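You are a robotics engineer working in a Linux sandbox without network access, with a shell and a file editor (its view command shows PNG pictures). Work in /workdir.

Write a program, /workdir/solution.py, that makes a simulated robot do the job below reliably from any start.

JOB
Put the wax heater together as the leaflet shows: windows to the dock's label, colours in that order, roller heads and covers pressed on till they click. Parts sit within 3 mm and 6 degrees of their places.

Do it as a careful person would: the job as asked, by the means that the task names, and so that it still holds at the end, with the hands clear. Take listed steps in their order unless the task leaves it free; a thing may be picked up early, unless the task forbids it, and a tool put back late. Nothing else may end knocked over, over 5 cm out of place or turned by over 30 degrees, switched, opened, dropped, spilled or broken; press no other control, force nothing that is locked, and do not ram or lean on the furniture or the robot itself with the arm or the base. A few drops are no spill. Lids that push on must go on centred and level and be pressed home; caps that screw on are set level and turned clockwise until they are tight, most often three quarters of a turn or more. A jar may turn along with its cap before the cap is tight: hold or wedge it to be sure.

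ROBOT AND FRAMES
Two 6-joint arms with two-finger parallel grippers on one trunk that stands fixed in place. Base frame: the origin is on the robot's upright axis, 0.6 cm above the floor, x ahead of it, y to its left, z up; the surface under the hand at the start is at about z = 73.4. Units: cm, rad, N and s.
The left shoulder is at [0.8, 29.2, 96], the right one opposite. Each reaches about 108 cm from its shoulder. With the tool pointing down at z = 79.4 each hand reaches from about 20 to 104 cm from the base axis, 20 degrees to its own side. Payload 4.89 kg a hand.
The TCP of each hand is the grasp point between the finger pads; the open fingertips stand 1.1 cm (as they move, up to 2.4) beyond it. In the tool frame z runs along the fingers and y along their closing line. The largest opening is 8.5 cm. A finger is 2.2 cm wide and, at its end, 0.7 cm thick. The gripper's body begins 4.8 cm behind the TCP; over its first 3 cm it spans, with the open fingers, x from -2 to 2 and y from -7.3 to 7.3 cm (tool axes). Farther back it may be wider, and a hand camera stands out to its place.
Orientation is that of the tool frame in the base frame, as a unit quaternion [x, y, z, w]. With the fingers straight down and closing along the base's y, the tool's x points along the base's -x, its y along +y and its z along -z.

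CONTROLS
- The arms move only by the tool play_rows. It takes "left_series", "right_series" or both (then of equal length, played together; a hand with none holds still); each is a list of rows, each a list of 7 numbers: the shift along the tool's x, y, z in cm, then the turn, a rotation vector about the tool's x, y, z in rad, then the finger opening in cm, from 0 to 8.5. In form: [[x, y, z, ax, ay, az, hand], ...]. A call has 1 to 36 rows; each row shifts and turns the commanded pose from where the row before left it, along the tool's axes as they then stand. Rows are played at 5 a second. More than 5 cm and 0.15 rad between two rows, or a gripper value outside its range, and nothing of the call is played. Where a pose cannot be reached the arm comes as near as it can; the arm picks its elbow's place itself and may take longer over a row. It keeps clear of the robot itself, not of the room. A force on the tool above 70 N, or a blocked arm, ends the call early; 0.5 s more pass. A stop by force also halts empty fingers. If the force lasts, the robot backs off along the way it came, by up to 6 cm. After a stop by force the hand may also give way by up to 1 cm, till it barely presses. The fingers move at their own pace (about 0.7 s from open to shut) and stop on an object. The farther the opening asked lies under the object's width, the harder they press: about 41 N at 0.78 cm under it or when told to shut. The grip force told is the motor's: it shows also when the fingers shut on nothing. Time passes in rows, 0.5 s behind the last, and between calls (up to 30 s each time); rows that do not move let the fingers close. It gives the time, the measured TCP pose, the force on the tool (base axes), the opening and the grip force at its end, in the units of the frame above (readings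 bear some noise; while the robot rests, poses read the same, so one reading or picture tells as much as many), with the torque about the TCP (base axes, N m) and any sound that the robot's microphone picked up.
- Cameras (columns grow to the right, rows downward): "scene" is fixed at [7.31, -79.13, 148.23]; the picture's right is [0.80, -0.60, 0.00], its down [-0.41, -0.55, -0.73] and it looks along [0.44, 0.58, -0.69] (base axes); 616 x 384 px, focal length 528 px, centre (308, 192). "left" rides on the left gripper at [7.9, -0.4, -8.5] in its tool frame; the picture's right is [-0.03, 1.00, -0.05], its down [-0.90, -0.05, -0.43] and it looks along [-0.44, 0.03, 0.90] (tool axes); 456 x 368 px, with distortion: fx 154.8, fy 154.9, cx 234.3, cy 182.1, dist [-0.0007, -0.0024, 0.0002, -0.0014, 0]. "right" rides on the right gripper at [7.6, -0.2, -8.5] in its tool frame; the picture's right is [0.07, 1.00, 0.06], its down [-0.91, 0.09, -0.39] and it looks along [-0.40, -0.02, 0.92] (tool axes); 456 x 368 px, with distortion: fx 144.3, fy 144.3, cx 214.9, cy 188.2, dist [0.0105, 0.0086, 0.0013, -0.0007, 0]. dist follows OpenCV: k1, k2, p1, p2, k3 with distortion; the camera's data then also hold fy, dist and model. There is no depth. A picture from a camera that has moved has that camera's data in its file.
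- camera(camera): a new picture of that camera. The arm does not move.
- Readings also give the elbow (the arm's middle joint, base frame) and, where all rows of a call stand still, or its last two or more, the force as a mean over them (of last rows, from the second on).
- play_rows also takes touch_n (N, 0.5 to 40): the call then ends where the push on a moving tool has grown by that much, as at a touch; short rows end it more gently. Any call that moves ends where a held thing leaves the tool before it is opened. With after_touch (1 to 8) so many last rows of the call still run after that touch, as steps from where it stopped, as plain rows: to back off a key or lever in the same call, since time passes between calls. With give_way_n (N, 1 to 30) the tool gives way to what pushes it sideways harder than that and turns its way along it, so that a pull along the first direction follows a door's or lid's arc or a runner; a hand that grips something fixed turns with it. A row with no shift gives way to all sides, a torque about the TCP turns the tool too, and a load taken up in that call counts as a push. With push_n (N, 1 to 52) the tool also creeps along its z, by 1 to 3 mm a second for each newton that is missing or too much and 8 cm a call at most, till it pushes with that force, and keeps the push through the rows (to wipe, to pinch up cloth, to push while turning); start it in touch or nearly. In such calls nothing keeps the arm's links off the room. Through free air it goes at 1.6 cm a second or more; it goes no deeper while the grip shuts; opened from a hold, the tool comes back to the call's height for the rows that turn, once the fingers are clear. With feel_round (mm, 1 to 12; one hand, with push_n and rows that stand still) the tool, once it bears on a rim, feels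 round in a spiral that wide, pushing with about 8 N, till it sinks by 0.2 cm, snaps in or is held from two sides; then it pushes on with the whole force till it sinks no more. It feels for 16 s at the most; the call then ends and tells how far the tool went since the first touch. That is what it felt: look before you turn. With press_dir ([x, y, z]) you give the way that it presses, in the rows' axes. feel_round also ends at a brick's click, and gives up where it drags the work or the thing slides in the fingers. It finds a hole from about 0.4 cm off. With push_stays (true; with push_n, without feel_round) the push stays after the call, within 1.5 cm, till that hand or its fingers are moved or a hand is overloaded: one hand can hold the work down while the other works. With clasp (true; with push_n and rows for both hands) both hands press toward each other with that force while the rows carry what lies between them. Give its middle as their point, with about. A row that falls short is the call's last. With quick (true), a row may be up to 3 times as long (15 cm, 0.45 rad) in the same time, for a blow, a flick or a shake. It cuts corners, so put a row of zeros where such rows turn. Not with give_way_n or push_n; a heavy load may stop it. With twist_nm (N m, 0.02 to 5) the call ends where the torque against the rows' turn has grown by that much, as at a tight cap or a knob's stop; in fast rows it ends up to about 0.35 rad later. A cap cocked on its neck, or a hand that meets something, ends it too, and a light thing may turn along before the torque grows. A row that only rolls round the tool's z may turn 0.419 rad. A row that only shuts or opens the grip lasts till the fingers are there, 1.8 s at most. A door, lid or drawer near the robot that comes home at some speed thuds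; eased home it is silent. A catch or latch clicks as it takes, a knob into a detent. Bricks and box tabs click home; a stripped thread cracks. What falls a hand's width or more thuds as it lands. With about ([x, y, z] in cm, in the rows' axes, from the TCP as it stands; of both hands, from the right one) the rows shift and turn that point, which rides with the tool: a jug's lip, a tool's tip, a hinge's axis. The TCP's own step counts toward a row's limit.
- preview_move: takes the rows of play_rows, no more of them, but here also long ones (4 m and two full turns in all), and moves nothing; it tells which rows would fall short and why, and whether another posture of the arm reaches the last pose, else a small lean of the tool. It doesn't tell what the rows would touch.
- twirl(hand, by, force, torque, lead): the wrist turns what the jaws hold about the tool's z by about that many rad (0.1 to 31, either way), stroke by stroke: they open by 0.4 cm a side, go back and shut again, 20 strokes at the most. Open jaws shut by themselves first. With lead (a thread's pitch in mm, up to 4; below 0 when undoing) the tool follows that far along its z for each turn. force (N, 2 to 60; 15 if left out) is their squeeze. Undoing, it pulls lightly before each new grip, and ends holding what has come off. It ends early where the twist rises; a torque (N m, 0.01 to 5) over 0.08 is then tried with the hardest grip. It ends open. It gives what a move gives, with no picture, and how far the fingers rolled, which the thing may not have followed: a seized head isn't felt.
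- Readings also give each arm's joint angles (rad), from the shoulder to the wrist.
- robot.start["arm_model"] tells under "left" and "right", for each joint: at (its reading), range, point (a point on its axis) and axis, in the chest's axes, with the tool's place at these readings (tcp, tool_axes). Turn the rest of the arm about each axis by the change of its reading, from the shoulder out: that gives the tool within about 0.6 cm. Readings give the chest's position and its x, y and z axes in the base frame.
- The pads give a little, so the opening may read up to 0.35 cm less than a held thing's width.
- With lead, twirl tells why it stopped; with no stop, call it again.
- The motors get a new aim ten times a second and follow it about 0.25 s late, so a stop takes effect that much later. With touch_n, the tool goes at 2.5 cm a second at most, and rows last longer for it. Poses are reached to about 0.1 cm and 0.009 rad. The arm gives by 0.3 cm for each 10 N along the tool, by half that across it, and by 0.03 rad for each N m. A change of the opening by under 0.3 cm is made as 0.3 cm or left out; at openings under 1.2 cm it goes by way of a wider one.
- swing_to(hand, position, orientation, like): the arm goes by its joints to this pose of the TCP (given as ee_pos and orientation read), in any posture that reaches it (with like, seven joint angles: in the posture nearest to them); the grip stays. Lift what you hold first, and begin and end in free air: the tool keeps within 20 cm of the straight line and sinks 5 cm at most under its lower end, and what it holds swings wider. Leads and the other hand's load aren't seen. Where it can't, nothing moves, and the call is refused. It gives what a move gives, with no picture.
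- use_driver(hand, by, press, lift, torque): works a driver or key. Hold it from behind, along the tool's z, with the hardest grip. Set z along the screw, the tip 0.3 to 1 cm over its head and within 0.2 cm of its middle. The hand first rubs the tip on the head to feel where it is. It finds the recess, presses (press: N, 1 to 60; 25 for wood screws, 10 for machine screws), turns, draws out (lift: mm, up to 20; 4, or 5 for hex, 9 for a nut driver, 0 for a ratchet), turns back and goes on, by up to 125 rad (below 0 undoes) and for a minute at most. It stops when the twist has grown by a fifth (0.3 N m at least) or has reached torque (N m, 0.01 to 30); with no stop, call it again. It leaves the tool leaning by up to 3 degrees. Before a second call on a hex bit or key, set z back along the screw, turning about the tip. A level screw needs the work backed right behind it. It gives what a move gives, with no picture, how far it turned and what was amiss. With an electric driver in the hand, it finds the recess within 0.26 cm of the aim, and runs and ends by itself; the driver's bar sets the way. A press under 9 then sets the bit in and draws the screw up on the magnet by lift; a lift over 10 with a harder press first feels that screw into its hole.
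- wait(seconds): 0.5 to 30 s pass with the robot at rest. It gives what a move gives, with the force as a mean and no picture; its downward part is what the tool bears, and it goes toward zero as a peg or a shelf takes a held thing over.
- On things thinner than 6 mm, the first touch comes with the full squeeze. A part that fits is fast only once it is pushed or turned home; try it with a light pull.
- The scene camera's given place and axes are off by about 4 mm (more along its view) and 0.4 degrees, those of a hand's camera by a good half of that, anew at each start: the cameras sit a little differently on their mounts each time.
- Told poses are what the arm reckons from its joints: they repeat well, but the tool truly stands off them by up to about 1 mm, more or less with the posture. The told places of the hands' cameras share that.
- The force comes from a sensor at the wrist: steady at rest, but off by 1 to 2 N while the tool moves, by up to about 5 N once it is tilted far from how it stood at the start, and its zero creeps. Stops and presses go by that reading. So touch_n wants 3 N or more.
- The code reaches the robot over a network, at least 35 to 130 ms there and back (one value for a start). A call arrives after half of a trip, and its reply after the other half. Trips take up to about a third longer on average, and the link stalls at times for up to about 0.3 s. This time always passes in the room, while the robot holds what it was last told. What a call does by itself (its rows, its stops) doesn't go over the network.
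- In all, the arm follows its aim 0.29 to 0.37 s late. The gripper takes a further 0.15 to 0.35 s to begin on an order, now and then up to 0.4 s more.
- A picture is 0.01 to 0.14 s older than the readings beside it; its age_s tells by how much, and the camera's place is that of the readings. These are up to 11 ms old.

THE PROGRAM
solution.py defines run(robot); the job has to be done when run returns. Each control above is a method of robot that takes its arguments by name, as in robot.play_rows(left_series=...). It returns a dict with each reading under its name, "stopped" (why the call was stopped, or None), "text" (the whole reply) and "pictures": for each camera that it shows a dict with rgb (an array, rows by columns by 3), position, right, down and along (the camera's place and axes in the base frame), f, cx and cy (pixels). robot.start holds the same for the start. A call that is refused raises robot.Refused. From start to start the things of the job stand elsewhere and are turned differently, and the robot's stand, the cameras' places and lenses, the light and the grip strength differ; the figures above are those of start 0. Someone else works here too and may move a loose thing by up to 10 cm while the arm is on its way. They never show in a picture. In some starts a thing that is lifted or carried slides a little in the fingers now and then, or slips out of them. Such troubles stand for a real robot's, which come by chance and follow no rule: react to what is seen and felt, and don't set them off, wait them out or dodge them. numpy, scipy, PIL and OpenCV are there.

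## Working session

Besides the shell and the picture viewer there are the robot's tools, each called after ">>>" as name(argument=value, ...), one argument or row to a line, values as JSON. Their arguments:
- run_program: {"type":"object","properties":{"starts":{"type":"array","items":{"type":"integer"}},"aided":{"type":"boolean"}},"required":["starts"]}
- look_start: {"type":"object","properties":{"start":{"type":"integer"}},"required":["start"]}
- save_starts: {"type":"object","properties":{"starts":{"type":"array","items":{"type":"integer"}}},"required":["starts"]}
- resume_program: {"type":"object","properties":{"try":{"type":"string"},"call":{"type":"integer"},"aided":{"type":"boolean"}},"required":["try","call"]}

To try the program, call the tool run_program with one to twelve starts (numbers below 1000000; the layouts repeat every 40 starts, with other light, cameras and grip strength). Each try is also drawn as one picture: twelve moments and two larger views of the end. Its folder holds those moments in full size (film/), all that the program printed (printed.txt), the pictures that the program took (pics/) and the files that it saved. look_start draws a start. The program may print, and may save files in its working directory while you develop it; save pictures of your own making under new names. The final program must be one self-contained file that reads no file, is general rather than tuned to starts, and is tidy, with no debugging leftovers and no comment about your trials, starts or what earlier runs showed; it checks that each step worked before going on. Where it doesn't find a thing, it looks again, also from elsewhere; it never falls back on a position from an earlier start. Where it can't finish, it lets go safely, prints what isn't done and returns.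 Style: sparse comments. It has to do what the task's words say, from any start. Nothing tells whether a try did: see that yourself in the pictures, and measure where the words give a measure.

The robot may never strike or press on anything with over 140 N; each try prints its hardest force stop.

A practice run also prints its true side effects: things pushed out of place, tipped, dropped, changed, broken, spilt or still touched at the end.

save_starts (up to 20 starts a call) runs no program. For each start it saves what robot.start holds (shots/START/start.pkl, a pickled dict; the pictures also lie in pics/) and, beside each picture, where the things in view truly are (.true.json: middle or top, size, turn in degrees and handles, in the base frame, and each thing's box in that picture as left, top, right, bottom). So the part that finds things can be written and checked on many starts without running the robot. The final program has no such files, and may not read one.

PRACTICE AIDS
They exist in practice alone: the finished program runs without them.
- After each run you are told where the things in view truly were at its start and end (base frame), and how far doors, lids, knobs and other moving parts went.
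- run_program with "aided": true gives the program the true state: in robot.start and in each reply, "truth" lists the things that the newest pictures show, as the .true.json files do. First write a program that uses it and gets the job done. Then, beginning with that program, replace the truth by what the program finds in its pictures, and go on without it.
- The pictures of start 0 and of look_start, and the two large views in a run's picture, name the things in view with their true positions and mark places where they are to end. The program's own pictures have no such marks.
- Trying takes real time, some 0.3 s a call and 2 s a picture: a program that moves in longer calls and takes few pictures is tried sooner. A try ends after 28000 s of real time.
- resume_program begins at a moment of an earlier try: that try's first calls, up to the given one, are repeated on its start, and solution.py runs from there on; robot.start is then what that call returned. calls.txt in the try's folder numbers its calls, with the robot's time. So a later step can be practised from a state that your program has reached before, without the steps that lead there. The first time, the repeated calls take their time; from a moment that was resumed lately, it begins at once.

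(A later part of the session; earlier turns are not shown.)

```bash
cd /workdir; wc -l src/*.py; cat src/h_job.py
```

```text
  164 src/a_geometry.py
  167 src/b_shapes.py
   87 src/c_views.py
   93 src/d_edges.py
  300 src/e_search.py
  286 src/f_arms.py
  250 src/g_plan.py
  538 src/h_job.py
 1885 total


# ---------------------------------------------------------------- the job

ORDER = (1, 0, 2)
TASKS = [(kind or CARTRIDGES[slot], slot) for kind in (HEATER, None, HEAD, COVER) for slot in ORDER]
PECKS = np.array([(0, 0), (0, 0), (0.22, 0), (-0.22, 0), (0, 0.2), (0, -0.2),
                  (0, 0), (0.22, 0.2), (-0.22, 0.2), (0.22, -0.2), (-0.22, -0.2), (0.45, 0), (-0.45, 0),
                  (0, 0), (0, 0.4), (0, -0.4), (0.7, 0), (-0.7, 0)])
GLANCES = np.array([spin(Z, roll) @ spin(X, aside) @ spin(Y, 11)
                    for aside in (0, -18, 18, -36, 36) for roll in range(0, 360, 30)])
MISHAPS = 7


def slip(kind, eye, before, after):
    """How far a held part's foot has moved, in units of what the hand's camera can tell."""
    foot = -Z * kind.size / 2
    move, sight = apply(after, foot) - apply(before, foot), unit(apply(before, foot) - eye)
    return np.hypot(norm(cross(move, sight)) / 0.22, move @ sight / (0.8 if kind is HEAD else 0.35))


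def viewpoints(target, bearing, rise, distance):
    """Frames at a place beside the target, each turned like a tool whose camera sees the target from there."""
    away = apply(spin(Z, bearing) @ spin(Y, -rise), X)
    return shift(*target + distance * away) @ turn(turn_between(Z, away)) @ spin(Y, 180) @ GLANCES


class Job:
    def __init__(self, robot):
        self.rig = Rig(robot)
        self.arms = self.rig.arms
        self.bench = self.active = None
        self.held = self.hold = None
        self.todo, self.sweeps = list(TASKS), 0

    # moving about

    def pose(self, arm):
        return self.rig.tool(arm.hand)

    def layer(self):
        """The height up to which things that have been moved unseen may stand."""
        return 11.2 if any(kind.step < 2 for kind, _ in self.todo) else 3.5

    def roomy(self, arm, tools):
        layer = self.bench.dock @ span((-52, 60), (-26, 30), (TABLE, self.layer()))
        return arm.clearance(tools, OPEN, [*self.bench.obstacles(), layer])

    def way(self, arm, start, goal, opening, part=None, hold=None):
        """An empty hand keeps high; a part is carried low, away from the table's edge and from the leaflet."""
        def risk(points):
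            x, y, z = np.moveaxis(apply(inv(self.bench.dock), points), -1, 0)
            low = 10 * np.clip(self.layer() + 1.5 - z, 0, 1)
            if part is None:
                return low
            edge = np.exp(np.minimum(0.2 * z + 1 - np.minimum(y + 24.8, x + 53) / 4, 1))
            return z / 10 + 8 * edge + np.maximum(y, 0) / 3 + low * (len(self.bench.loose()) < len(self.todo))

        return route(arm, start, goal, opening, self.bench.obstacles(part), risk, part and hold @ part.kind.box)

    def go(self, arm, goal):
        """Move one arm to a pose, with the other one parked; tells whether there was a way."""
        opening = max(self.rig.asked[arm.hand], round(self.rig.opening(arm.hand), 1))
        way = self.way(arm, self.pose(arm), goal, opening, self.held, self.hold)
        if way is None:
            return False
        if self.active not in (None, arm):
            self.park()
        self.active = arm
        self.rig.follow(arm, way)
        return True

    def park(self):
        if self.active and not self.go(self.active, self.active.park):
            raise Trouble('no free way to park an arm')
        self.active = None

    def back_off(self, distance):
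        self.rig.give_way(self.active)
        tool = self.pose(self.active)
        path = slid(tool, way_out(tool), np.linspace(0, distance, 6))
        path = path[np.isfinite(self.active.stretch(path))]
        if len(path):
            self.rig.follow(self.active, path[-1:])

    def open_wide(self, arm):
        """Open the fingers out of the camera's way, where there is room for that."""
        if arm.clearance(self.pose(arm), OPEN, self.bench.obstacles()) > 0.5:
            self.rig.asked[arm.hand] = OPEN

    def look_from(self, arm, tool):
        self.open_wide(arm)
        if not self.go(arm, tool):
            return None
        if self.rig.asked[arm.hand] != OPEN:
            self.rig.grip(arm.hand, OPEN)
        return self.rig.look(arm.hand)

    # looking

    def find_dock(self):
        views, dock = [], None
        for arm in self.arms:
            self.rig.follow(arm, [shift(z=max(112 - self.pose(arm)[2, 3], 0)) @ self.pose(arm), arm.park])
        for x, y, lean in ((60, 16, 12), (75, 10, 20), (45, 20, 0)):
            for arm in self.arms:
                self.rig.follow(arm, [shift(x, arm.sign * y, 112) @ spin(Y, 180 - lean)])
                views.append(self.rig.look(arm.hand))
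                self.rig.follow(arm, [arm.park])
            dock = spot_dock(views)
            if dock is not None:
                break
        else:
            raise Trouble('the dock was not found')
        self.measure_dock(dock, views)
        views += self.sweep([(0, -13, 23, 0, 20), (3, 0, 25, 75, 0), (-3, 0, 25, -75, 0)])
        self.measure_dock(self.bench.dock, views)
        note('dock', dock=self.bench.dock, cameras={h: vars(c) for h, c in self.rig.cameras.items()})  # DEV
        return views

    def measure_dock(self, dock, views):
        dock = calibrate(dock, views)
        learn_colours(dock, views)
        self.bench = Bench(self.arms, dock, leaflet_box(dock, views))

    def sweep(self, extra=()):
        """Pictures of the whole table, each half by the nearer hand, from a little elsewhere each time."""
        views, aside = [], (0, 3, -3)[self.sweeps % 3]
        self.sweeps += 1
        spots = ((41, -20), (41, 4), (24, 4), (24, -20), (7, -20), (7, 4))
        stands = [(x + aside, y + aside, 31, 0, -5) for x, y in spots]
        for arm in sorted(self.arms, key=lambda arm: arm is not self.active):
            for x, y, z, yaw, lean in [*stands, *extra]:
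                inward, tipping = (1, 0) if y < -15 else (-1, 0 if yaw else 2.5)
                tools = np.array([self.bench.dock @ shift(-arm.sign * x, y + inward * back, z)
                                  @ spin(Z, 90 - arm.sign * yaw) @ spin(Y, 180 - lean - tipping * back)
                                  @ shift(*-arm.eye) for back in range(0, 25, 2)])
                looks = (self.look_from(arm, tool) for tool in tools[self.roomy(arm, tools) > 1])
                views += itertools.islice(filter(None, looks), 1)
        return views

    def survey(self, views=None):
        """Find all loose parts anew, looking again from elsewhere while some are missing."""
        views = views or self.sweep()
        keep(self, 'survey', len(views))  # DEV
        if not self.bench.locate(self.todo, views):
            views += self.sweep()
            keep(self, 'survey', len(views))  # DEV
            self.bench.locate(self.todo, views)

    def look_at(self, target, bearing, near, screens):
        """A close, slanting picture of a point from one side, or None."""
        stands, options = list(itertools.product((0, 4, 9), (50, 62, 76))), []
        tools = np.vstack([viewpoints(target, bearing, rise, near + far)[:36] for far, rise in stands])
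        costs = np.repeat([3 * far + 1.3 * (rise - 50) for far, rise in stands], 36)
        costs += 50 * hidden(target, place(tools), screens)
        for arm in self.arms:
            own = tools @ shift(*-arm.eye)
            total = costs + arm.length(self.pose(arm), own) + 15 * (arm is not self.active)
            usable = (tilt(own) < 0.95) & (self.roomy(arm, own) > 2.1)
            options += [(total[k], arm, own[k]) for k in np.flatnonzero(usable)]
        options.sort(key=lambda option: option[0])
        return next(filter(None, (self.look_from(arm, tool) for _, arm, tool in options[:5])), None)

    def side_ways(self, arm, screens):
        """Yields ways for the free arm to where it sees the held part across the holding hand's line of sight."""
        tool, shape = self.pose(self.active), self.held.kind.shape
        points = apply(tool @ self.hold, shape.corner)
        target, options = points.mean(0), []
        sight = unit(target - apply(tool, self.active.eye))
        for bearing, rise, distance in itertools.product(range(0, 360, 15), (10, 25, 40), (14, 18, 23, 29, 36)):
            tools = viewpoints(target, bearing, rise, distance)
            eye = place(tools[0])
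            seen = 1 - hidden(eye, points, screens).mean()
            options.append((seen * norm(cross(sight, unit(target - eye))) / (distance + 15), tools @ shift(*-arm.eye)))
        for _, tools in sorted(options, key=lambda option: -option[0])[:250]:
            tools = tools[(tilt(tools) < 1.05) & np.isfinite(arm.stretch(tools))]
            tools = tools[self.roomy(arm, tools) > 2.1] if len(tools) else tools
            if len(tools):
                yield self.way(arm, self.pose(arm), tools[arm.length(self.pose(arm), tools).argmin()], OPEN)

    def look_across(self, screens):
        """A picture of the held part by the other hand's camera, or None."""
        rig, tool = self.rig, self.pose(self.active)
        arm, = (arm for arm in self.arms if arm is not self.active)
        arm.mind(self.active, tool, tool @ self.hold @ self.held.kind.box)
        screens = [*screens, *self.active.links(tool)[0], tool @ self.active.gripper(OPEN)[-1]]
        way, passed = next(filter(None, itertools.islice(self.side_ways(arm, screens), 8)), None), [arm.park]
        arm.mind(self.active, self.active.park)
        if way is None:
            return None
        rig.asked[arm.hand] = OPEN
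        try:
            for waypoint in way:
                rig.follow(arm, [waypoint])
                passed.append(waypoint)
            return rig.look(arm.hand)
        except Trouble:
            return None
        finally:
            rig.follow(arm, passed[::-1])

    def inspect(self, part):
        """Look at a part from close by to get its exact pose and which way round it lies."""
        kind, dock, others, views = part.kind, self.bench.dock, self.bench.others(part), []
        level = part.pose[:3, abs(part.pose[2, :3]).argmin()]
        for first in (45, 0):
            bearings = np.degrees(np.arctan2(level[1], level[0])) + first + np.arange(0, 360, 90)
            views += filter(None, [self.look_at(place(part.pose), bearing, 15 + 0.7 * kind.size[2], others)
                                   for bearing in bearings])
            if len(views) < 2:
                continue
            fit, margin = examine(kind, part.pose, dock, views, others)
            if fit.share < kind.sure + 0.1:
                fits = [fit, *tumbled(self.bench.glow(kind, views, part), place(part.pose), dock, others)]
                fit, margin = examine(kind, max(fits, key=lambda fit: fit.evidence).pose, dock, views, others)
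            note('inspect', kind.name, len(views), round(fit.share, 2), round(margin, 2), before=part.pose, pose=fit.pose, others=others)  # DEV
            if fit.share < 0.3:
                break
            if margin > 1.2 or not first:
                part.pose = fit.pose
                return
        raise Lost(f'the {kind.name} is not where it was seen')

    # handling

    def take(self, part, transfer):
        """Grip a part; tells whether there was a way to it and on to its goal."""
        arm, grasp, rig, bench, kind = transfer.arm, transfer.grasp, self.rig, self.bench, part.kind
        tool, hover = part.pose @ grasp.pose, shift(z=kind.depth + 2) @ transfer.goal @ grasp.pose
        if not self.way(arm, tool, hover, grasp.width, part, inv(grasp.pose)):
            return False
        up, pad = way_out(tool), tool @ arm.gripper(transfer.before)[0]
        rise = (apply(part.box, CUBE) @ up).max() - (apply(pad, CUBE) @ up).min() + 1.5
        rig.asked[arm.hand] = transfer.before
        if not self.go(arm, shift(*rise * up) @ tool):
            return False
        share, _ = support(kind.shape, part.pose, [rig.look(arm.hand)], [*bench.dock @ SCREENS, *bench.others(part)])
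        note('hover', part.kind.name, round(share, 2), arm.hand, 'xyz'[grasp.axis], round(np.degrees(tilt(tool))), round(np.degrees(tilt(hover))), round(grasp.area, 1), pose=part.pose, others=self.bench.others(part))  # DEV
        if share < 0.12:
            raise Lost(f'the {kind.name} has been moved')
        if rig.probe(arm.hand, tool, 7) and (place(self.pose(arm)) - place(tool)) @ up > 0.25:
            raise Lost('the fingers met something')
        if abs(rig.grip(arm.hand, 0) - grasp.width) > 0.4:
            rig.grip(arm.hand, transfer.before)
            raise Lost('the grip missed')
        self.held, self.hold = part, inv(self.pose(arm)) @ part.pose
        self.hold[:3, :3], self.hold[1, 3] = grasp.pose[:3, :3].T, 0
        return True

    def watch_hold(self, tolerance):
        """Follow the held part if it has slid in the fingers, by a second picture where there is doubt."""
        arm, kind, tool = self.active, self.held.kind, self.pose(self.active)
        screens = [*tool @ gripper_boxes(self.rig.opening(arm.hand) + 0.3), *self.bench.dock @ SCREENS,
                   *boxes_near(self.bench.others(self.held), tool, 15)]
        views = [self.rig.look(arm.hand)]
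        seen, share = fit_in_hand(kind, views, self.hold, screens)
        note('carried', kind.name, self.rig.opening(arm.hand), round(share, 2), round(slip(kind, arm.eye, self.hold, seen), 1), pose=tool @ self.hold)  # DEV
        if kind is HEAD or slip(kind, arm.eye, self.hold, seen) >= tolerance:
            views += filter(None, [self.look_across(screens)])
            seen, share = fit_in_hand(kind, views, self.hold, screens)
            note('across', kind.name, len(views), round(norm(views[-1].eye - place(tool @ seen))), round(share, 2), round(slip(kind, arm.eye, self.hold, seen), 1), pose=tool @ seen, hold=self.hold, screens=screens)  # DEV
        if share > 0.45 and slip(kind, arm.eye, self.hold, seen) > (tolerance if len(views) > 1 else 2.5):
            self.hold = seen
            note('SLID', kind.name, pose=tool @ self.hold)  # DEV

    def bring(self, goal, height):
        """Carry the held part to this height above a goal."""
        if not self.go(self.active, shift(z=height) @ goal @ inv(self.hold)):
            raise Trouble('no free way for the ' + self.held.kind.name)
        self.check_grip()

    def check_grip(self):
        if self.rig.opening(self.active.hand) < 1:
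            raise Lost(f'the {self.held.kind.name} slipped out')

    def let_go(self, pose, opening):
        self.rig.grip(self.active.hand, opening)
        part, self.held = self.held, None
        part.pose = pose
        self.back_off(4.5)
        self.rig.look(self.active.hand)  # DEV
        note('released', part.kind.name, pose=part.pose)  # DEV

    def set_down(self, goal, opening, height=2.0):
        self.bring(goal, height)
        self.rig.probe(self.active.hand, shift(z=-1) @ goal @ inv(self.hold), 4, 0.15)
        self.held.moves += 1
        self.let_go(goal, opening)

    def above(self, target):
        return (self.pose(self.active) - target)[2, 3]

    def tell(self, what, target):  # DEV
        rig, hand = self.rig, self.active.hand  # DEV
        note('  ' + what, self.bench.dock[:3, :3].T @ (place(rig.tool(hand)) - place(target)), rig.state[hand + '_ft_force'], rig.clicked, (rig.state['stopped'] or '')[:17])  # DEV
    # DEV
    def enters(self, target):
        """Lower the tool toward its target, pushing harder only while it sinks; tells whether the part went in."""
        kind, rig, hand = self.held.kind, self.rig, self.active.hand
        rig.probe(hand, shift(z=self.above(target)) @ target, 5, 0.2)
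        self.tell('over', target)  # DEV
        rig.probe(hand, shift(z=kind.depth - 0.6) @ target, 4, 0.15)
        self.tell('mouth', target)  # DEV
        for force in kind.nudges:
            touch = min(self.above(target), kind.depth if kind in CARTRIDGES else np.inf)
            if not rig.clicked and (kind is HEAD or touch > kind.depth - 0.35):
                rig.press(hand, force, target[2, 3])
                self.tell('light', target)  # DEV
                if self.above(target) > touch - 0.1 and not rig.clicked:
                    return False
        if kind is not HEAD and self.above(target) > 0.3:
            rig.probe(hand, target, 35 if kind in CARTRIDGES else 12, 0.3)
            self.tell('lower', target)  # DEV
            return self.above(target) < min(kind.depth - 1.1, kind.tight + 0.9)
        return True

    def push_on(self, target):
        """Push the held part on toward the tool's target; tells whether it is home."""
        kind, rig = self.held.kind, self.rig
        for force in kind.pushes:
            clicked = rig.clicked
            if self.above(target) < (0.15 if clicked else -0.5):
                break
            rig.press(self.active.hand, force, target[2, 3])
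            self.tell('press', target)  # DEV
            if clicked or (not kind.clicks and self.above(target) < 0.15):
                break
        return rig.clicked if kind.clicks else abs(self.above(target)) < (0.9 if kind is HEATER else 0.25)

    def find_mouth(self, goal):
        """Peck with the held part until it goes into its seat, or has caught so that the seat lifts along."""
        kind, rig, hand = self.held.kind, self.rig, self.active.hand
        rig.clicked = False
        for count, (across, along) in enumerate(PECKS * (0.6 if kind is HEAD else 1)):
            if count in (0, 1, 6, 13):
                self.watch_hold(0 if count else 1)
            target, weight = goal @ inv(self.hold), rig.weigh(hand)
            entered = self.enters(shift(*across * cross(Z, target[:3, 1]) + along * target[:3, 1]) @ target)
            self.check_grip()
            if entered:
                return
            height = self.above(target)
            note('PECK', kind.name, round(height, 2))  # DEV
            self.back_off(1.2 + max(kind.depth - height, 0))
            if rig.weigh(hand) > weight + (0.85 if kind in CARTRIDGES else 1.6):
                note('CAUGHT', kind.name)  # DEV
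                return
            if kind is COVER and count >= 3 and height > kind.depth - 0.45:
                raise Trouble('the cover is not held with its open end down')
        raise Trouble(f'the {kind.name} does not go into its seat')

    def seat(self, goal, opening):
        part = self.held
        self.bring(goal, part.kind.depth + 2)
        self.find_mouth(goal)
        target = goal @ inv(self.hold)
        home = self.push_on(target)
        self.check_grip()
        drift = np.clip(0.75 * place(self.pose(self.active) - target)[:2], -0.12, 0.12)
        self.let_go(shift(*drift) @ goal, opening)
        if not home:
            self.press_home(part, goal, part.kind.tight)

    def press_home(self, part, seat, height):
        """Press with the fingertips on a part that stands up to `height` above its seat."""
        rig, kind = self.rig, part.kind
        part.pose, rig.clicked = shift(z=height) @ seat, False
        arms = sorted(self.arms, key=lambda arm: arm is not self.active)
        opening, yaws = (4.6, (90, -90)) if kind is HEATER else (0, (0, 180, 90, -90))
        for lean, arm, yaw in itertools.product((0, 10, -10, 20, -20), arms, yaws):
            tool = (shift(z=kind.size[2] / 2 + abs(lean) / 70) @ seat @ spin(X, lean) @ spin(Z, yaw) @ spin(Y, 180)
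                    @ shift(z=-fingertip(opening)))
            room = arm.clearance(tool, opening, self.bench.obstacles(part))
            if room > 0.1 and self.go(arm, shift(z=height + 2) @ tool):
                rig.grip(arm.hand, opening)
                rig.probe(arm.hand, shift(z=-0.6) @ tool, 5, 0.25)
                for force in (*kind.nudges, *kind.pushes):
                    if not rig.clicked:
                        rig.press(arm.hand, force, tool[2, 3])
                left = self.pose(arm)[2, 3] - tool[2, 3]
                note('PRESSED', kind.name, round(left, 2), rig.clicked)  # DEV
                part.pose = seat
                self.back_off(3)
                if rig.clicked or -0.35 < left < (0.03 if kind.clicks else 0.25):
                    return
                break
        raise Lost(f'the {kind.name} is not home')

    def carry(self, part, ways, put):
        """Take a part by the first of the ways that the arm can go, and put it there."""
        for transfer in itertools.islice(ways, 40):
            if self.take(part, transfer):
                put(transfer.goal, transfer.after)
                return True
        return False

    def put_aside(self):
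        """Set the held part down in the open, from high enough for it to hang askew."""
        arm, part = self.active, self.held
        width, obstacles = round(self.rig.opening(arm.hand), 1), self.bench.obstacles(part)
        height = 2 + 0.6 * part.kind.size.max()
        for goal in sorted(sum(self.bench.free_poses(part), []), key=lambda goal: tilt(goal @ inv(self.hold)) > 1):
            way = approach(arm, goal @ inv(self.hold), width, obstacles, (1.4, 0.7), height)
            if way and self.go(arm, shift(z=height) @ goal @ inv(self.hold)):
                return self.set_down(goal, way[1], height)
        return self.set_down(part.pose, width + 0.9, height)

    def get_clear(self):
        """After a mishap, take the hand back and empty it."""
        arm = self.active
        if arm is None:
            return
        self.rig.play(arm.hand, np.zeros((8, 6)))
        if self.rig.opening(arm.hand) < 1:
            self.held = None
        self.back_off(3)
        if self.held:
            self.watch_hold(0)
            self.put_aside()

    def make_room(self, part, slot):
        """Set a part down in the open, or else a neighbour that is in the way."""
        bench = self.bench
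        for least in (0.25, -0.1):
            for other in [part, *bench.blockers(part, least)]:
                if other.moves < 3 and bench.can_take(other, least):
                    if other is not part:
                        self.inspect(other)
                    note('MOVE', other.kind.name, least)  # DEV
                    if self.carry(other, bench.to_free_spot(other, slot, least), self.set_down):
                        return
        raise Lost('there is no room to take the ' + part.kind.name)

    def choose(self, tasks):
        """The part and the slot that are easiest to do now."""
        options = []
        for kind, slot in dict(reversed(tasks)).items():
            for part in self.bench.loose(kind):
                transfer = next(self.bench.to_seat(part, slot, enough=0.5), None)
                cost = transfer.cost + (transfer.arm is not self.active) if transfer else 99 - self.bench.can_take(part)
                on_dock = gaps(part.box, self.bench.dock @ DOCK_BODY @ np.diag([1, 1, 12, 1])).min() < 0
                options.append((cost - 200 * on_dock, len(options), part, slot))
        if not options:
            raise Lost('no part for this step is in sight')
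        return min(options)[2:]

    def advance(self):
        """Seat one part of the step at hand, or make room for that."""
        tasks = [task for task in self.todo if task[0].step == self.todo[0][0].step]
        part, slot = self.choose(tasks)
        anew = self.bench.doubts(part) % 2
        self.bench.letdowns.append((part.kind, place(part.pose)))
        self.inspect(part)
        for kind, other in tasks:
            seat = self.bench.sits_in(part, other) if kind is part.kind and not anew else None
            if seat is not None:
                self.press_home(part, seat, (part.pose - seat)[2, 3])
                part.slot = other
        if part.slot is None and self.carry(part, self.bench.to_seat(part, slot), self.seat):
            part.slot = slot
        if part.slot is None:
            self.make_room(part, slot)
        else:
            self.todo.remove((part.kind, part.slot))
        self.bench.letdowns.pop()

    def clear_the_dock(self):
        """Move away the parts that could no longer be taken once the stacks stand."""
        for part in filter(self.bench.gets_shut_in, self.bench.loose()):
            self.inspect(part)
            if self.bench.gets_shut_in(part) and self.bench.can_take(part):
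                note('MOVE', part.kind.name, 'early')  # DEV
                self.carry(part, self.bench.to_free_spot(part, 1, 0.25), self.set_down)

    def check_windows(self):
        """Look at the seated heaters from the label's side, and take back any that faces away."""
        bench = self.bench
        bearing = np.degrees(np.arctan2(-bench.dock[1, 1], -bench.dock[0, 1]))
        view = self.look_at(apply(bench.dock, 7 * Z), bearing, 22, [])
        for part in bench.parts if view else ():
            if part.kind is HEATER and part.slot is not None:
                turned, others = part.pose @ spin(Z, 180), bench.others(part)
                right, wrong = (Fit(HEATER, pose, bench.dock, [view], others) for pose in (part.pose, turned))
                note('window', round(right.share, 2), round(right.evidence, 1), round(wrong.share, 2), round(wrong.evidence, 1))  # DEV
                if wrong.share > HEATER.sure and wrong.evidence > 1.1 * right.evidence:
                    self.todo.insert(0, (HEATER, part.slot))
                    part.pose, part.slot = turned, None

    def work(self):
        restore(self)  # DEV
        if self.bench is None:
            self.survey(self.find_dock())
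        mishaps, cleared, troubled, lost = 0, False, False, False
        for _ in range(70):
            if not self.todo or mishaps > MISHAPS:
                return
            try:
                if troubled:
                    self.get_clear()
                if lost:
                    self.survey()
                troubled, lost, before = False, False, list(self.todo)
                keep(self)  # DEV
                if not cleared and before[0][0] is HEATER:
                    self.clear_the_dock()
                    cleared = True
                self.advance()
                if before[0][0] is HEATER and self.todo[0][0] is not HEATER:
                    self.check_windows()
                if len(self.todo) < len(before):
                    mishaps = 0
            except Trouble as trouble:
                note('TROUBLE', trouble)  # DEV
                mishaps, lost, troubled = mishaps + 1, troubled or isinstance(trouble, Lost), True

    def empty_hand(self):
        """As a last resort, put down what is still held on whatever lies under it."""
        if self.held:
            hand = self.active.hand
            self.rig.probe(hand, shift(z=-30) @ self.rig.tool(hand), 4)
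            self.let_go(self.rig.tool(hand) @ self.hold, min(self.rig.opening(hand) + 1.4, OPEN))

    def leave(self):
        if self.active:
            self.open_wide(self.active)
        self.park()


def run(robot):
    job = Job(robot)
    for stage in (job.work, job.get_clear, job.empty_hand, job.leave):
        try:
            stage()
        except Trouble as trouble:
            print('Stopped:', trouble)
    if job.todo:
        print('Not done:', ', '.join(f'{kind.name} {slot + 1}' for kind, slot in job.todo))
```

```bash
cd /workdir; cat src/e_search.py
```

```text
# ---------------------------------------------------------------- searching

WHOLE_TABLE = ((-51, 58), (-27, 24))
RESTS = (np.eye(4), spin(X, 90), spin(Y, 90))
FLAT = np.diag([1, 1, 0, 0, 0, 0.3])[[0, 1, 5]]
FREE = np.diag([1, 1, 0.3, 0.05, 0.05, 0.3])


def rectangles(image, size, step, count, band, ring=0.75):
    """The best places for a bright rectangle: (score, row, column, degrees) of each."""
    half = np.ceil((norm(size) / 2 + 2 * ring) / step) * step
    cells = grid((-half, half + step / 2), (-half, half + step / 2), 0, step)
    angles = np.arange(0, 90 if size[0] == size[1] else 180, 5 if max(size) > 8 else 10)
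    scores = []
    for angle in angles:
        beyond = (abs(apply(spin(Z, -angle), cells)[..., :2]) - np.array(size) / 2).max(2)
        inside = np.clip(0.5 - beyond / step, 0, 1)
        around = np.clip(0.5 - (beyond - ring) / step, 0, 1) - inside
        inside -= np.clip(0.5 - (beyond + band) / step, 0, 1)
        scores.append(cv2.filter2D(image, -1, inside / inside.sum() - around / around.sum()))
    best = np.max(scores, 0)
    peaks = np.argwhere((best == cv2.dilate(best, np.ones((9, 9)))) & (best > 0.04))
    return sorted(((best[r, c], r, c, angles[np.argmax([s[r, c] for s in scores])]) for r, c in peaks),
                  reverse=True)[:count]


def spot_dock(views):
    """Rough pose of the dock, label toward the robot, or None."""
    found = []
    for top in np.arange(76.5, 81.6, 1.0):
        plane = grid((20, 110), (-45, 45), top, 0.5)
        layers = np.array([view.values(view.map(purple), plane) for view in views])
        image = np.nansum(layers, 0) / (np.isfinite(layers).sum(0) + 0.2)
        found += [(score, angle, *plane[r, c])
                  for score, r, c, angle in rectangles(image, (23.6, 7.6), 0.5, 1, 5.0, 2.5)]
    if not found or max(found)[0] < 0.35:
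        return None
    _, angle, x, y, top = max(found)
    return shift(x, y, top - 3.6) @ spin(Z, angle - 180)


def usual_colour(views, points):
    colours = np.vstack([view.values(view.rgb, points[norm(points - view.eye, axis=2) < 50]) for view in views])
    return np.ma.median(np.ma.masked_invalid(colours), 0).filled(np.median(views[0].raw))


def learn_colours(dock, views):
    """Note how each camera renders the board and the mat."""
    board = apply(dock, grid((-28, 28), (-20, 10), 0, 1.0))
    mat = apply(dock, np.vstack([grid(xs, (-20, 15), TABLE, 1.0) for xs in ((-48, -33), (33, 48))]))
    for camera in {view.camera for view in views}:
        own = [view for view in views if view.camera is camera]
        camera.board, camera.mat = usual_colour(own, board), usual_colour(own, mat)


def nearest_views(views, pose, count=8):
    seeing = [view for view in views if view.sees(place(pose)[None])[0]]
    return sorted(seeing, key=lambda view: norm(view.eye - place(pose)))[:count]


def boxes_near(boxes, pose, radius):
    return [solid for solid in boxes if norm(place(solid) - place(pose)) < radius + norm(solid[:3, :3])]


def focus(glow, dock, views, plane):
    """The views laid over each other on a level plane, where only things at its height are sharp."""
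    feature, low, high = glow
    points = apply(dock.astype(np.float32), plane)
    total, weights = 0, 0.05
    for view in views:
        layer = np.clip((view.values(view.map(feature), points) - low) / (high - low), 0, 1)
        weight = np.minimum(30 / norm(points - view.eye, axis=2), 1) ** 4 * np.isfinite(layer)
        total, weights = total + weight * np.nan_to_num(layer), weights + weight
    return total / weights


def leaflet_box(dock, views):
    """The space that the leaflet takes up behind the board, found by its white foot."""
    plane = grid((-40, 50), (12, 36), TABLE + 0.3, 0.5)
    strips = rectangles(focus((white, 1.2, 2.0), dock, views, plane), (42, 3), 0.5, 3, 1.5, 1.5)
    feet = [dock @ shift(*plane[r, c, :2], TABLE) @ spin(Z, (angle + 90) % 180 - 90) @ shift(y=-1.7)
            for score, r, c, angle in strips if score > 0.15 and abs(angle - 90) > 60]
    foot, width = dock @ shift(5, 14, TABLE), 70
    if feet:
        page = refine(LEAFLET, feet[0] @ spin(X, -20), views, [dock @ DOCK_BODY], 2 * FLAT, (2, 2, 1.4, 1, 0.6, 0.4))
        foot, width = page @ spin(X, 20), 46
    return foot @ pose_of([[width / 2, 0, 0], [0, 10, 5], [0, 0, 13.75]], (0, 14.4, 13.75))


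def resting(kind, dock, views, others, count):
    """Resting poses, each way round, at the places where a top face looks like this kind from all sides."""
    found, things = [], [*dock @ FIXTURES[2:], *others]
    for rest, level in itertools.product(RESTS, (0, TABLE)):
        size = (abs(rest[:3, :3]) @ kind.size).round(2)
        plane = grid(*WHOLE_TABLE, level + size[2] - 0.05, 0.25)
        image = focus(kind.glow, dock, views, plane)
        for score, r, c, angle in rectangles(image, size[:2], 0.25, 4 * count, 0.4 if kind is HEATER else 1.0):
            x, y, _ = plane[r, c]
            off_board = max(abs(x) - 30, abs(y + 4.5) - 16.5)
            pose = dock @ shift(x, y, level + size[2] / 2) @ spin(Z, angle) @ rest
            if (off_board > 0 if level else off_board < 3) and gaps(pose @ kind.box, things).min() > -0.8:
                found.append((score, pose))
    return [pose @ flip for _, pose in sorted(found, key=lambda guess: -guess[0])[:count] for flip in kind.flips]


def over_board(points):
    return (abs(points[..., 0]) < 30) & (abs(points[..., 1] + 4.5) < 16.5)


def ground(x, y):
    return 0.0 if over_board(np.array([x, y])) else TABLE


def footing(kind, pose, dock, others):
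    """Gap to the nearest thing. The dock and its stacks are hollow, so a part may reach into them."""
    props = np.array([*dock @ FIXTURES, *others])
    x, y, z = place(inv(dock) @ props).T
    gap = gaps([pose @ solid for solid, _, _ in kind.shape.solids], props).min(0)
    return np.where((abs(x) < 9) & (abs(y) < 0.3) & (z > 1), np.maximum(gap, 0), gap).min()


class Fit:
    """A part fitted to the pictures: resting flat, or leaning where there is something to lean on."""
    REACHES = (0.7, 0.5, 0.3, 0.2)

    def __init__(self, kind, pose, dock, views, others):
        self.kind, self.boxes = kind, boxes_near([*dock @ SCREENS, *others], pose, 15)
        props = [*dock @ FIXTURES, *others]
        axis = abs(pose[2, :3]).argmax()
        flat = nudged(pose, np.r_[0, 0, 0, turn_between(pose[:3, axis] * np.sign(pose[2, axis]), Z)])
        flat[2, 3] = dock[2, 3] + ground(*place(inv(dock) @ flat)[:2]) + kind.size[axis] / 2
        self.pose = refine(kind.shape, flat, views, self.boxes, FLAT, self.REACHES)
        self.share, self.evidence = support(kind.shape, self.pose, views, self.boxes)
        room = np.sort(gaps(self.pose @ kind.box, props)[0])
        levels = {ground(x, y) for x, y, _ in apply(inv(dock) @ self.pose @ kind.box, CUBE)}
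        self.evidence *= 0.75 if room[0] < -0.25 else 1
        starts = []
        if abs(pose - flat)[2].max() > 0.05 or (self.share > 0.15 and (room[1] < 0.5 or len(levels) > 1)):
            starts.append(pose)
        if kind is HEAD and axis == 1 and self.share > 0.15:
            # A head also rests tipped onto its roller.
            starts.append(self.pose @ shift(z=0.5) @ spin(X, 27 * np.sign(pose[2, 1])))
        for start in starts:
            leaning = refine(kind.shape, start, views, self.boxes, FREE, (0.7, 0.5, *self.REACHES[1:]))
            share, evidence = support(kind.shape, leaning, views, self.boxes)
            evidence *= 0.72 if kind is HEAD else 0.83
            rests = -0.5 < footing(kind, leaning, dock, others) < (4 if share > kind.sure + 0.1 else 0.3)
            if rests and evidence > self.evidence:
                self.pose, self.share, self.evidence = leaning, share, evidence


def panes(pose, view, dock, boxes):
    """Patches of a cover's picture, each seen through one pair of faces against board or mat.

    Gives near face, far face, whether on the mat, size, brightness and blueness of each.
    """
    eye, half = apply(inv(pose), view.eye), COVER.size / 2
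    side = unit(cross(eye, X + 0.3 * Y))
    points = grid((-4.4, 4.4), (-4.4, 4.4), 0, 0.16) @ np.array([side, cross(unit(eye), side), unit(eye)])
    ray = points - eye
    enter, leave = (-np.sign(ray) * half - eye) / ray, (np.sign(ray) * half - eye) / ray
    near = ((np.arange(3) + 3 * (ray < 0)) * (enter == enter.max(2, keepdims=True))).max(2)
    far = ((np.arange(3) + 3 * (ray > 0)) * (leave == leave.min(2, keepdims=True))).max(2)
    start, ray = apply(inv(dock), view.eye), ray @ (inv(dock) @ pose)[:3, :3].T
    high, low = (start - ray * (start[2] - level) / ray[..., 2:] for level in (0, TABLE))
    on_mat = ~over_board(high) & ~over_board(low) & (abs(low[..., 0]) < 50) & (low[..., 1] > -23.5)
    plain = (enter.max(2) < leave.min(2)) & (over_board(high) | on_mat) & view.sees(apply(dock, high + 0.1 * Z), boxes)
    labels = np.where(plain, 1 + near + 6 * far + 36 * on_mat, 0).astype(np.uint8)
    labels[cv2.erode(labels, None) != cv2.dilate(labels, None)] = 0
    _, g, b = np.moveaxis(np.log(sample(view.rgb, view.project(apply(pose, points))) / view.camera.board), 2, 0)
    patches = (labels == label for label in np.unique(labels) if label)
    return np.reshape([(near[at][0], far[at][0], on_mat[at][0], at.sum(), np.percentile(g[at], 30),
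                        np.median((b - g)[at])) for at in patches if at.sum() > 8], (-1, 6))


def open_ends(pose, view, dock, boxes):
    """How well a picture fits a cover in this pose and in its next three quarter turns about y."""
    patches = panes(pose, view, dock, boxes)
    near, far, on_mat = patches[:, :3].T.astype(int)
    weight = np.sqrt(np.minimum(patches[:, 3] / 60, 1))
    related = ((near == near[:, None]) | (far == far[:, None])) & (on_mat == on_mat[:, None])
    facing_up, scores = np.r_[-pose[2, :3], pose[2, :3]], []
    for open_face in (2, 0, 5, 3):
        colour = np.where(on_mat[:, None], (view.camera.mat / view.camera.board)[1:], 1)
        for face, light, gloss in ((far, -facing_up[far], (0.29, 0.26)), (near, facing_up[near], (0.45, 0.47))):
            walled = colour * (0.51, 0.576) + (0.3, 0.275) + np.outer(np.maximum(light, 0), gloss)
            colour = np.where((face == open_face)[:, None], colour, walled)
        misfit = (patches[:, 4:] - np.log(colour) @ [[1, -1], [0, 1]]) / (0.2, 0.03)
        agreement = (1 / (1 + (misfit[:, None] - misfit) ** 2)).sum(2)
        scores.append((related * np.minimum(weight, weight[:, None]) * agreement).sum() / 2)
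    return scores


def examine(kind, pose, dock, views, others):
    """Fit a part and tell which way round it is; gives the fit and how clear that is (1 is enough)."""
    fit = Fit(kind, pose, dock, views, others)
    if kind is COVER:
        scores = np.sum([open_ends(fit.pose, view, dock, [*fit.boxes, *dock @ STOPS]) for view in views], 0)
        fit.pose = fit.pose @ spin(Y, 90 * scores.argmax())
        return fit, np.diff(np.sort(scores))[-1] / 3
    fits = sorted([fit] + [Fit(kind, fit.pose @ flip, dock, views, others) for flip in kind.flips[1:]],
                  key=lambda option: -option.evidence)
    return fits[0], 10 * (1 - fits[1].evidence / max(fits[0].evidence, 1))


def fit_in_hand(kind, views, hold, screens):
    """Where a part sits in the tool frame of the first view, at or near `hold`, and what share of its edges show."""
    tool, fits = views[0].tool, []
    views[0].clear[:] = 1
    freedom = np.diag([0.3, 0.05, 0.3, 0, 0.015, 0])[[0, 1, 2, 4]] @ np.kron(np.eye(2), tool[:3, :3].T)
    for x, z in itertools.product(np.linspace(-1.4, 1.4, 9), repeat=2):
        if np.hypot(x, z) < 1.45:
            pose = refine(kind.outline, tool @ shift(x, 0, z) @ hold, views, screens, freedom, (0.3, 0.2, 0.15))
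            share, _ = support(kind.outline, pose, views, screens)
            slide = place(pose - tool @ hold)
            unlikely = 0.04 * norm(slide) + 0.02 * slide[2] + 0.035 * (norm(slide) > 0.22)
            fits.append((share - unlikely, share, inv(tool) @ pose))
    _, share, hold = max(fits, key=lambda fit: fit[0])
    return hold, share


# ---------------------------------------------------------------- parts that have tumbled

FACE_NORMALS = np.repeat(np.vstack([np.eye(3), -np.eye(3)]), 16, 0)
FACE_POINTS = np.array([sign * np.roll((1, u, v), axis) for sign in (1, -1) for axis in range(3)
                        for u, v in itertools.product((-0.85, -0.3, 0.3, 0.85), repeat=2)])


class Glow:
    """Where the pictures of the table look like a kind of part, leaving out the things that are known to."""

    def __init__(self, kind, views, table, lookalikes):
        feature, low, high = kind.glow
        self.kind, self.images = kind, {}
        for view in views:
            beside, free = (view.camera.clear_of(inv(view.pose) @ grown(boxes, 0.2), view.clear.shape)
                            for boxes in ([table], lookalikes))
            image = np.clip((view.map(feature) - low) / (high - low), 0, 1)
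            self.images[view] = np.where(view.clear & free & ~beside, image, np.nan)

    def at(self, points):
        total, weights = 0, 0.5
        for view, image in self.images.items():
            values = sample(image, view.project(points))
            weight = np.minimum(30 / norm(points - view.eye, axis=-1), 1) ** 4 * np.isfinite(values)
            total, weights = total + weight * np.sqrt(np.nan_to_num(values)), weights + weight
        return total / weights

    def spots(self, dock, count):
        """Points that look so from all sides."""
        points = apply(dock, np.array([grid(*WHOLE_TABLE, z, 0.7) for z in np.arange(0.5, 20)])).astype(np.float32)
        volume = np.array([cv2.GaussianBlur(self.at(level), (0, 0), 1.2) for level in points])
        for _ in range(count):
            peak = points[np.unravel_index(volume.argmax(), volume.shape)]
            volume[norm((points - peak)[..., :2], axis=-1) < 5] = 0
            yield peak

    def cover(self, poses, views):
        """How much of the glow each pose accounts for, less the dark that it would light up."""
        points = (poses @ self.kind.box)[:, :3, :3] @ FACE_POINTS.T + poses[:, :3, 3:]
        points, normals = points.transpose(0, 2, 1), FACE_NORMALS @ poses[:, :3, :3].transpose(0, 2, 1)
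        side, area = self.kind.shape.side, abs(FACE_NORMALS) @ (1 / self.kind.size)
        tone, total = side + (1 - side) * np.maximum(normals[..., 2], 0), 0
        for view in views:
            gain = np.nan_to_num(tone * (sample(self.images[view], view.project(points)) - 0.3 * tone))
            total = total + gain * np.maximum(dot(normals, unit(view.eye - place(poses))[:, None]), 0)
        return 10 * total @ area / area.sum() / len(views)


def jittered(poses, rng, move, twist):
    turned = Rotation.from_rotvec(rng.normal(0, twist, (len(poses), 3))).as_matrix() @ poses[:, :3, :3]
    return frames(*turned.transpose(2, 0, 1), place(poses) + rng.normal(0, move, (len(poses), 3)))


def tumbled(glow, spot, dock, others):
    """Fits for a part that lies near a spot at any angle."""
    kind, rng = glow.kind, np.random.default_rng(0)
    views = nearest_views(glow.images, shift(*spot))
    props = boxes_near([*dock @ FIXTURES, *others], shift(*spot), 11)
    if len(views) < 2 or not props:
        return []

    def merit(poses, strictness):
        gap = gaps(poses @ kind.box, props).min(1)
        return glow.cover(poses, views[:6]) - strictness * np.maximum(abs(gap) - 0.2, 0)

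    poses = jittered(np.tile(shift(*spot - Z), (1500, 1, 1)), rng, 0.6 + kind.size.max() / 10, 3)
    poses = poses[np.argsort(-merit(poses, 0.02))[:30]]
    for scale in 0.8 ** np.arange(10):
        brood = np.vstack([poses, jittered(np.tile(poses, (15, 1, 1)), rng, 0.6 * scale, 0.25 * scale)])
        merits = merit(brood, 0.03 / scale).reshape(16, -1)
        poses = brood.reshape(16, -1, 4, 4)[merits.argmax(0), np.arange(len(poses))]
    distinct = []
    for pose in poses[np.argsort(-merits.max(0))]:
        corners = apply(pose @ kind.box, CUBE)[:, None]
        if all(norm(corners - apply(other @ kind.box, CUBE), axis=2).min(1).max() > 0.6 for other in distinct):
            distinct.append(pose)
    return [Fit(kind, pose @ flip, dock, views, others) for pose in distinct[:8] for flip in kind.flips]
```

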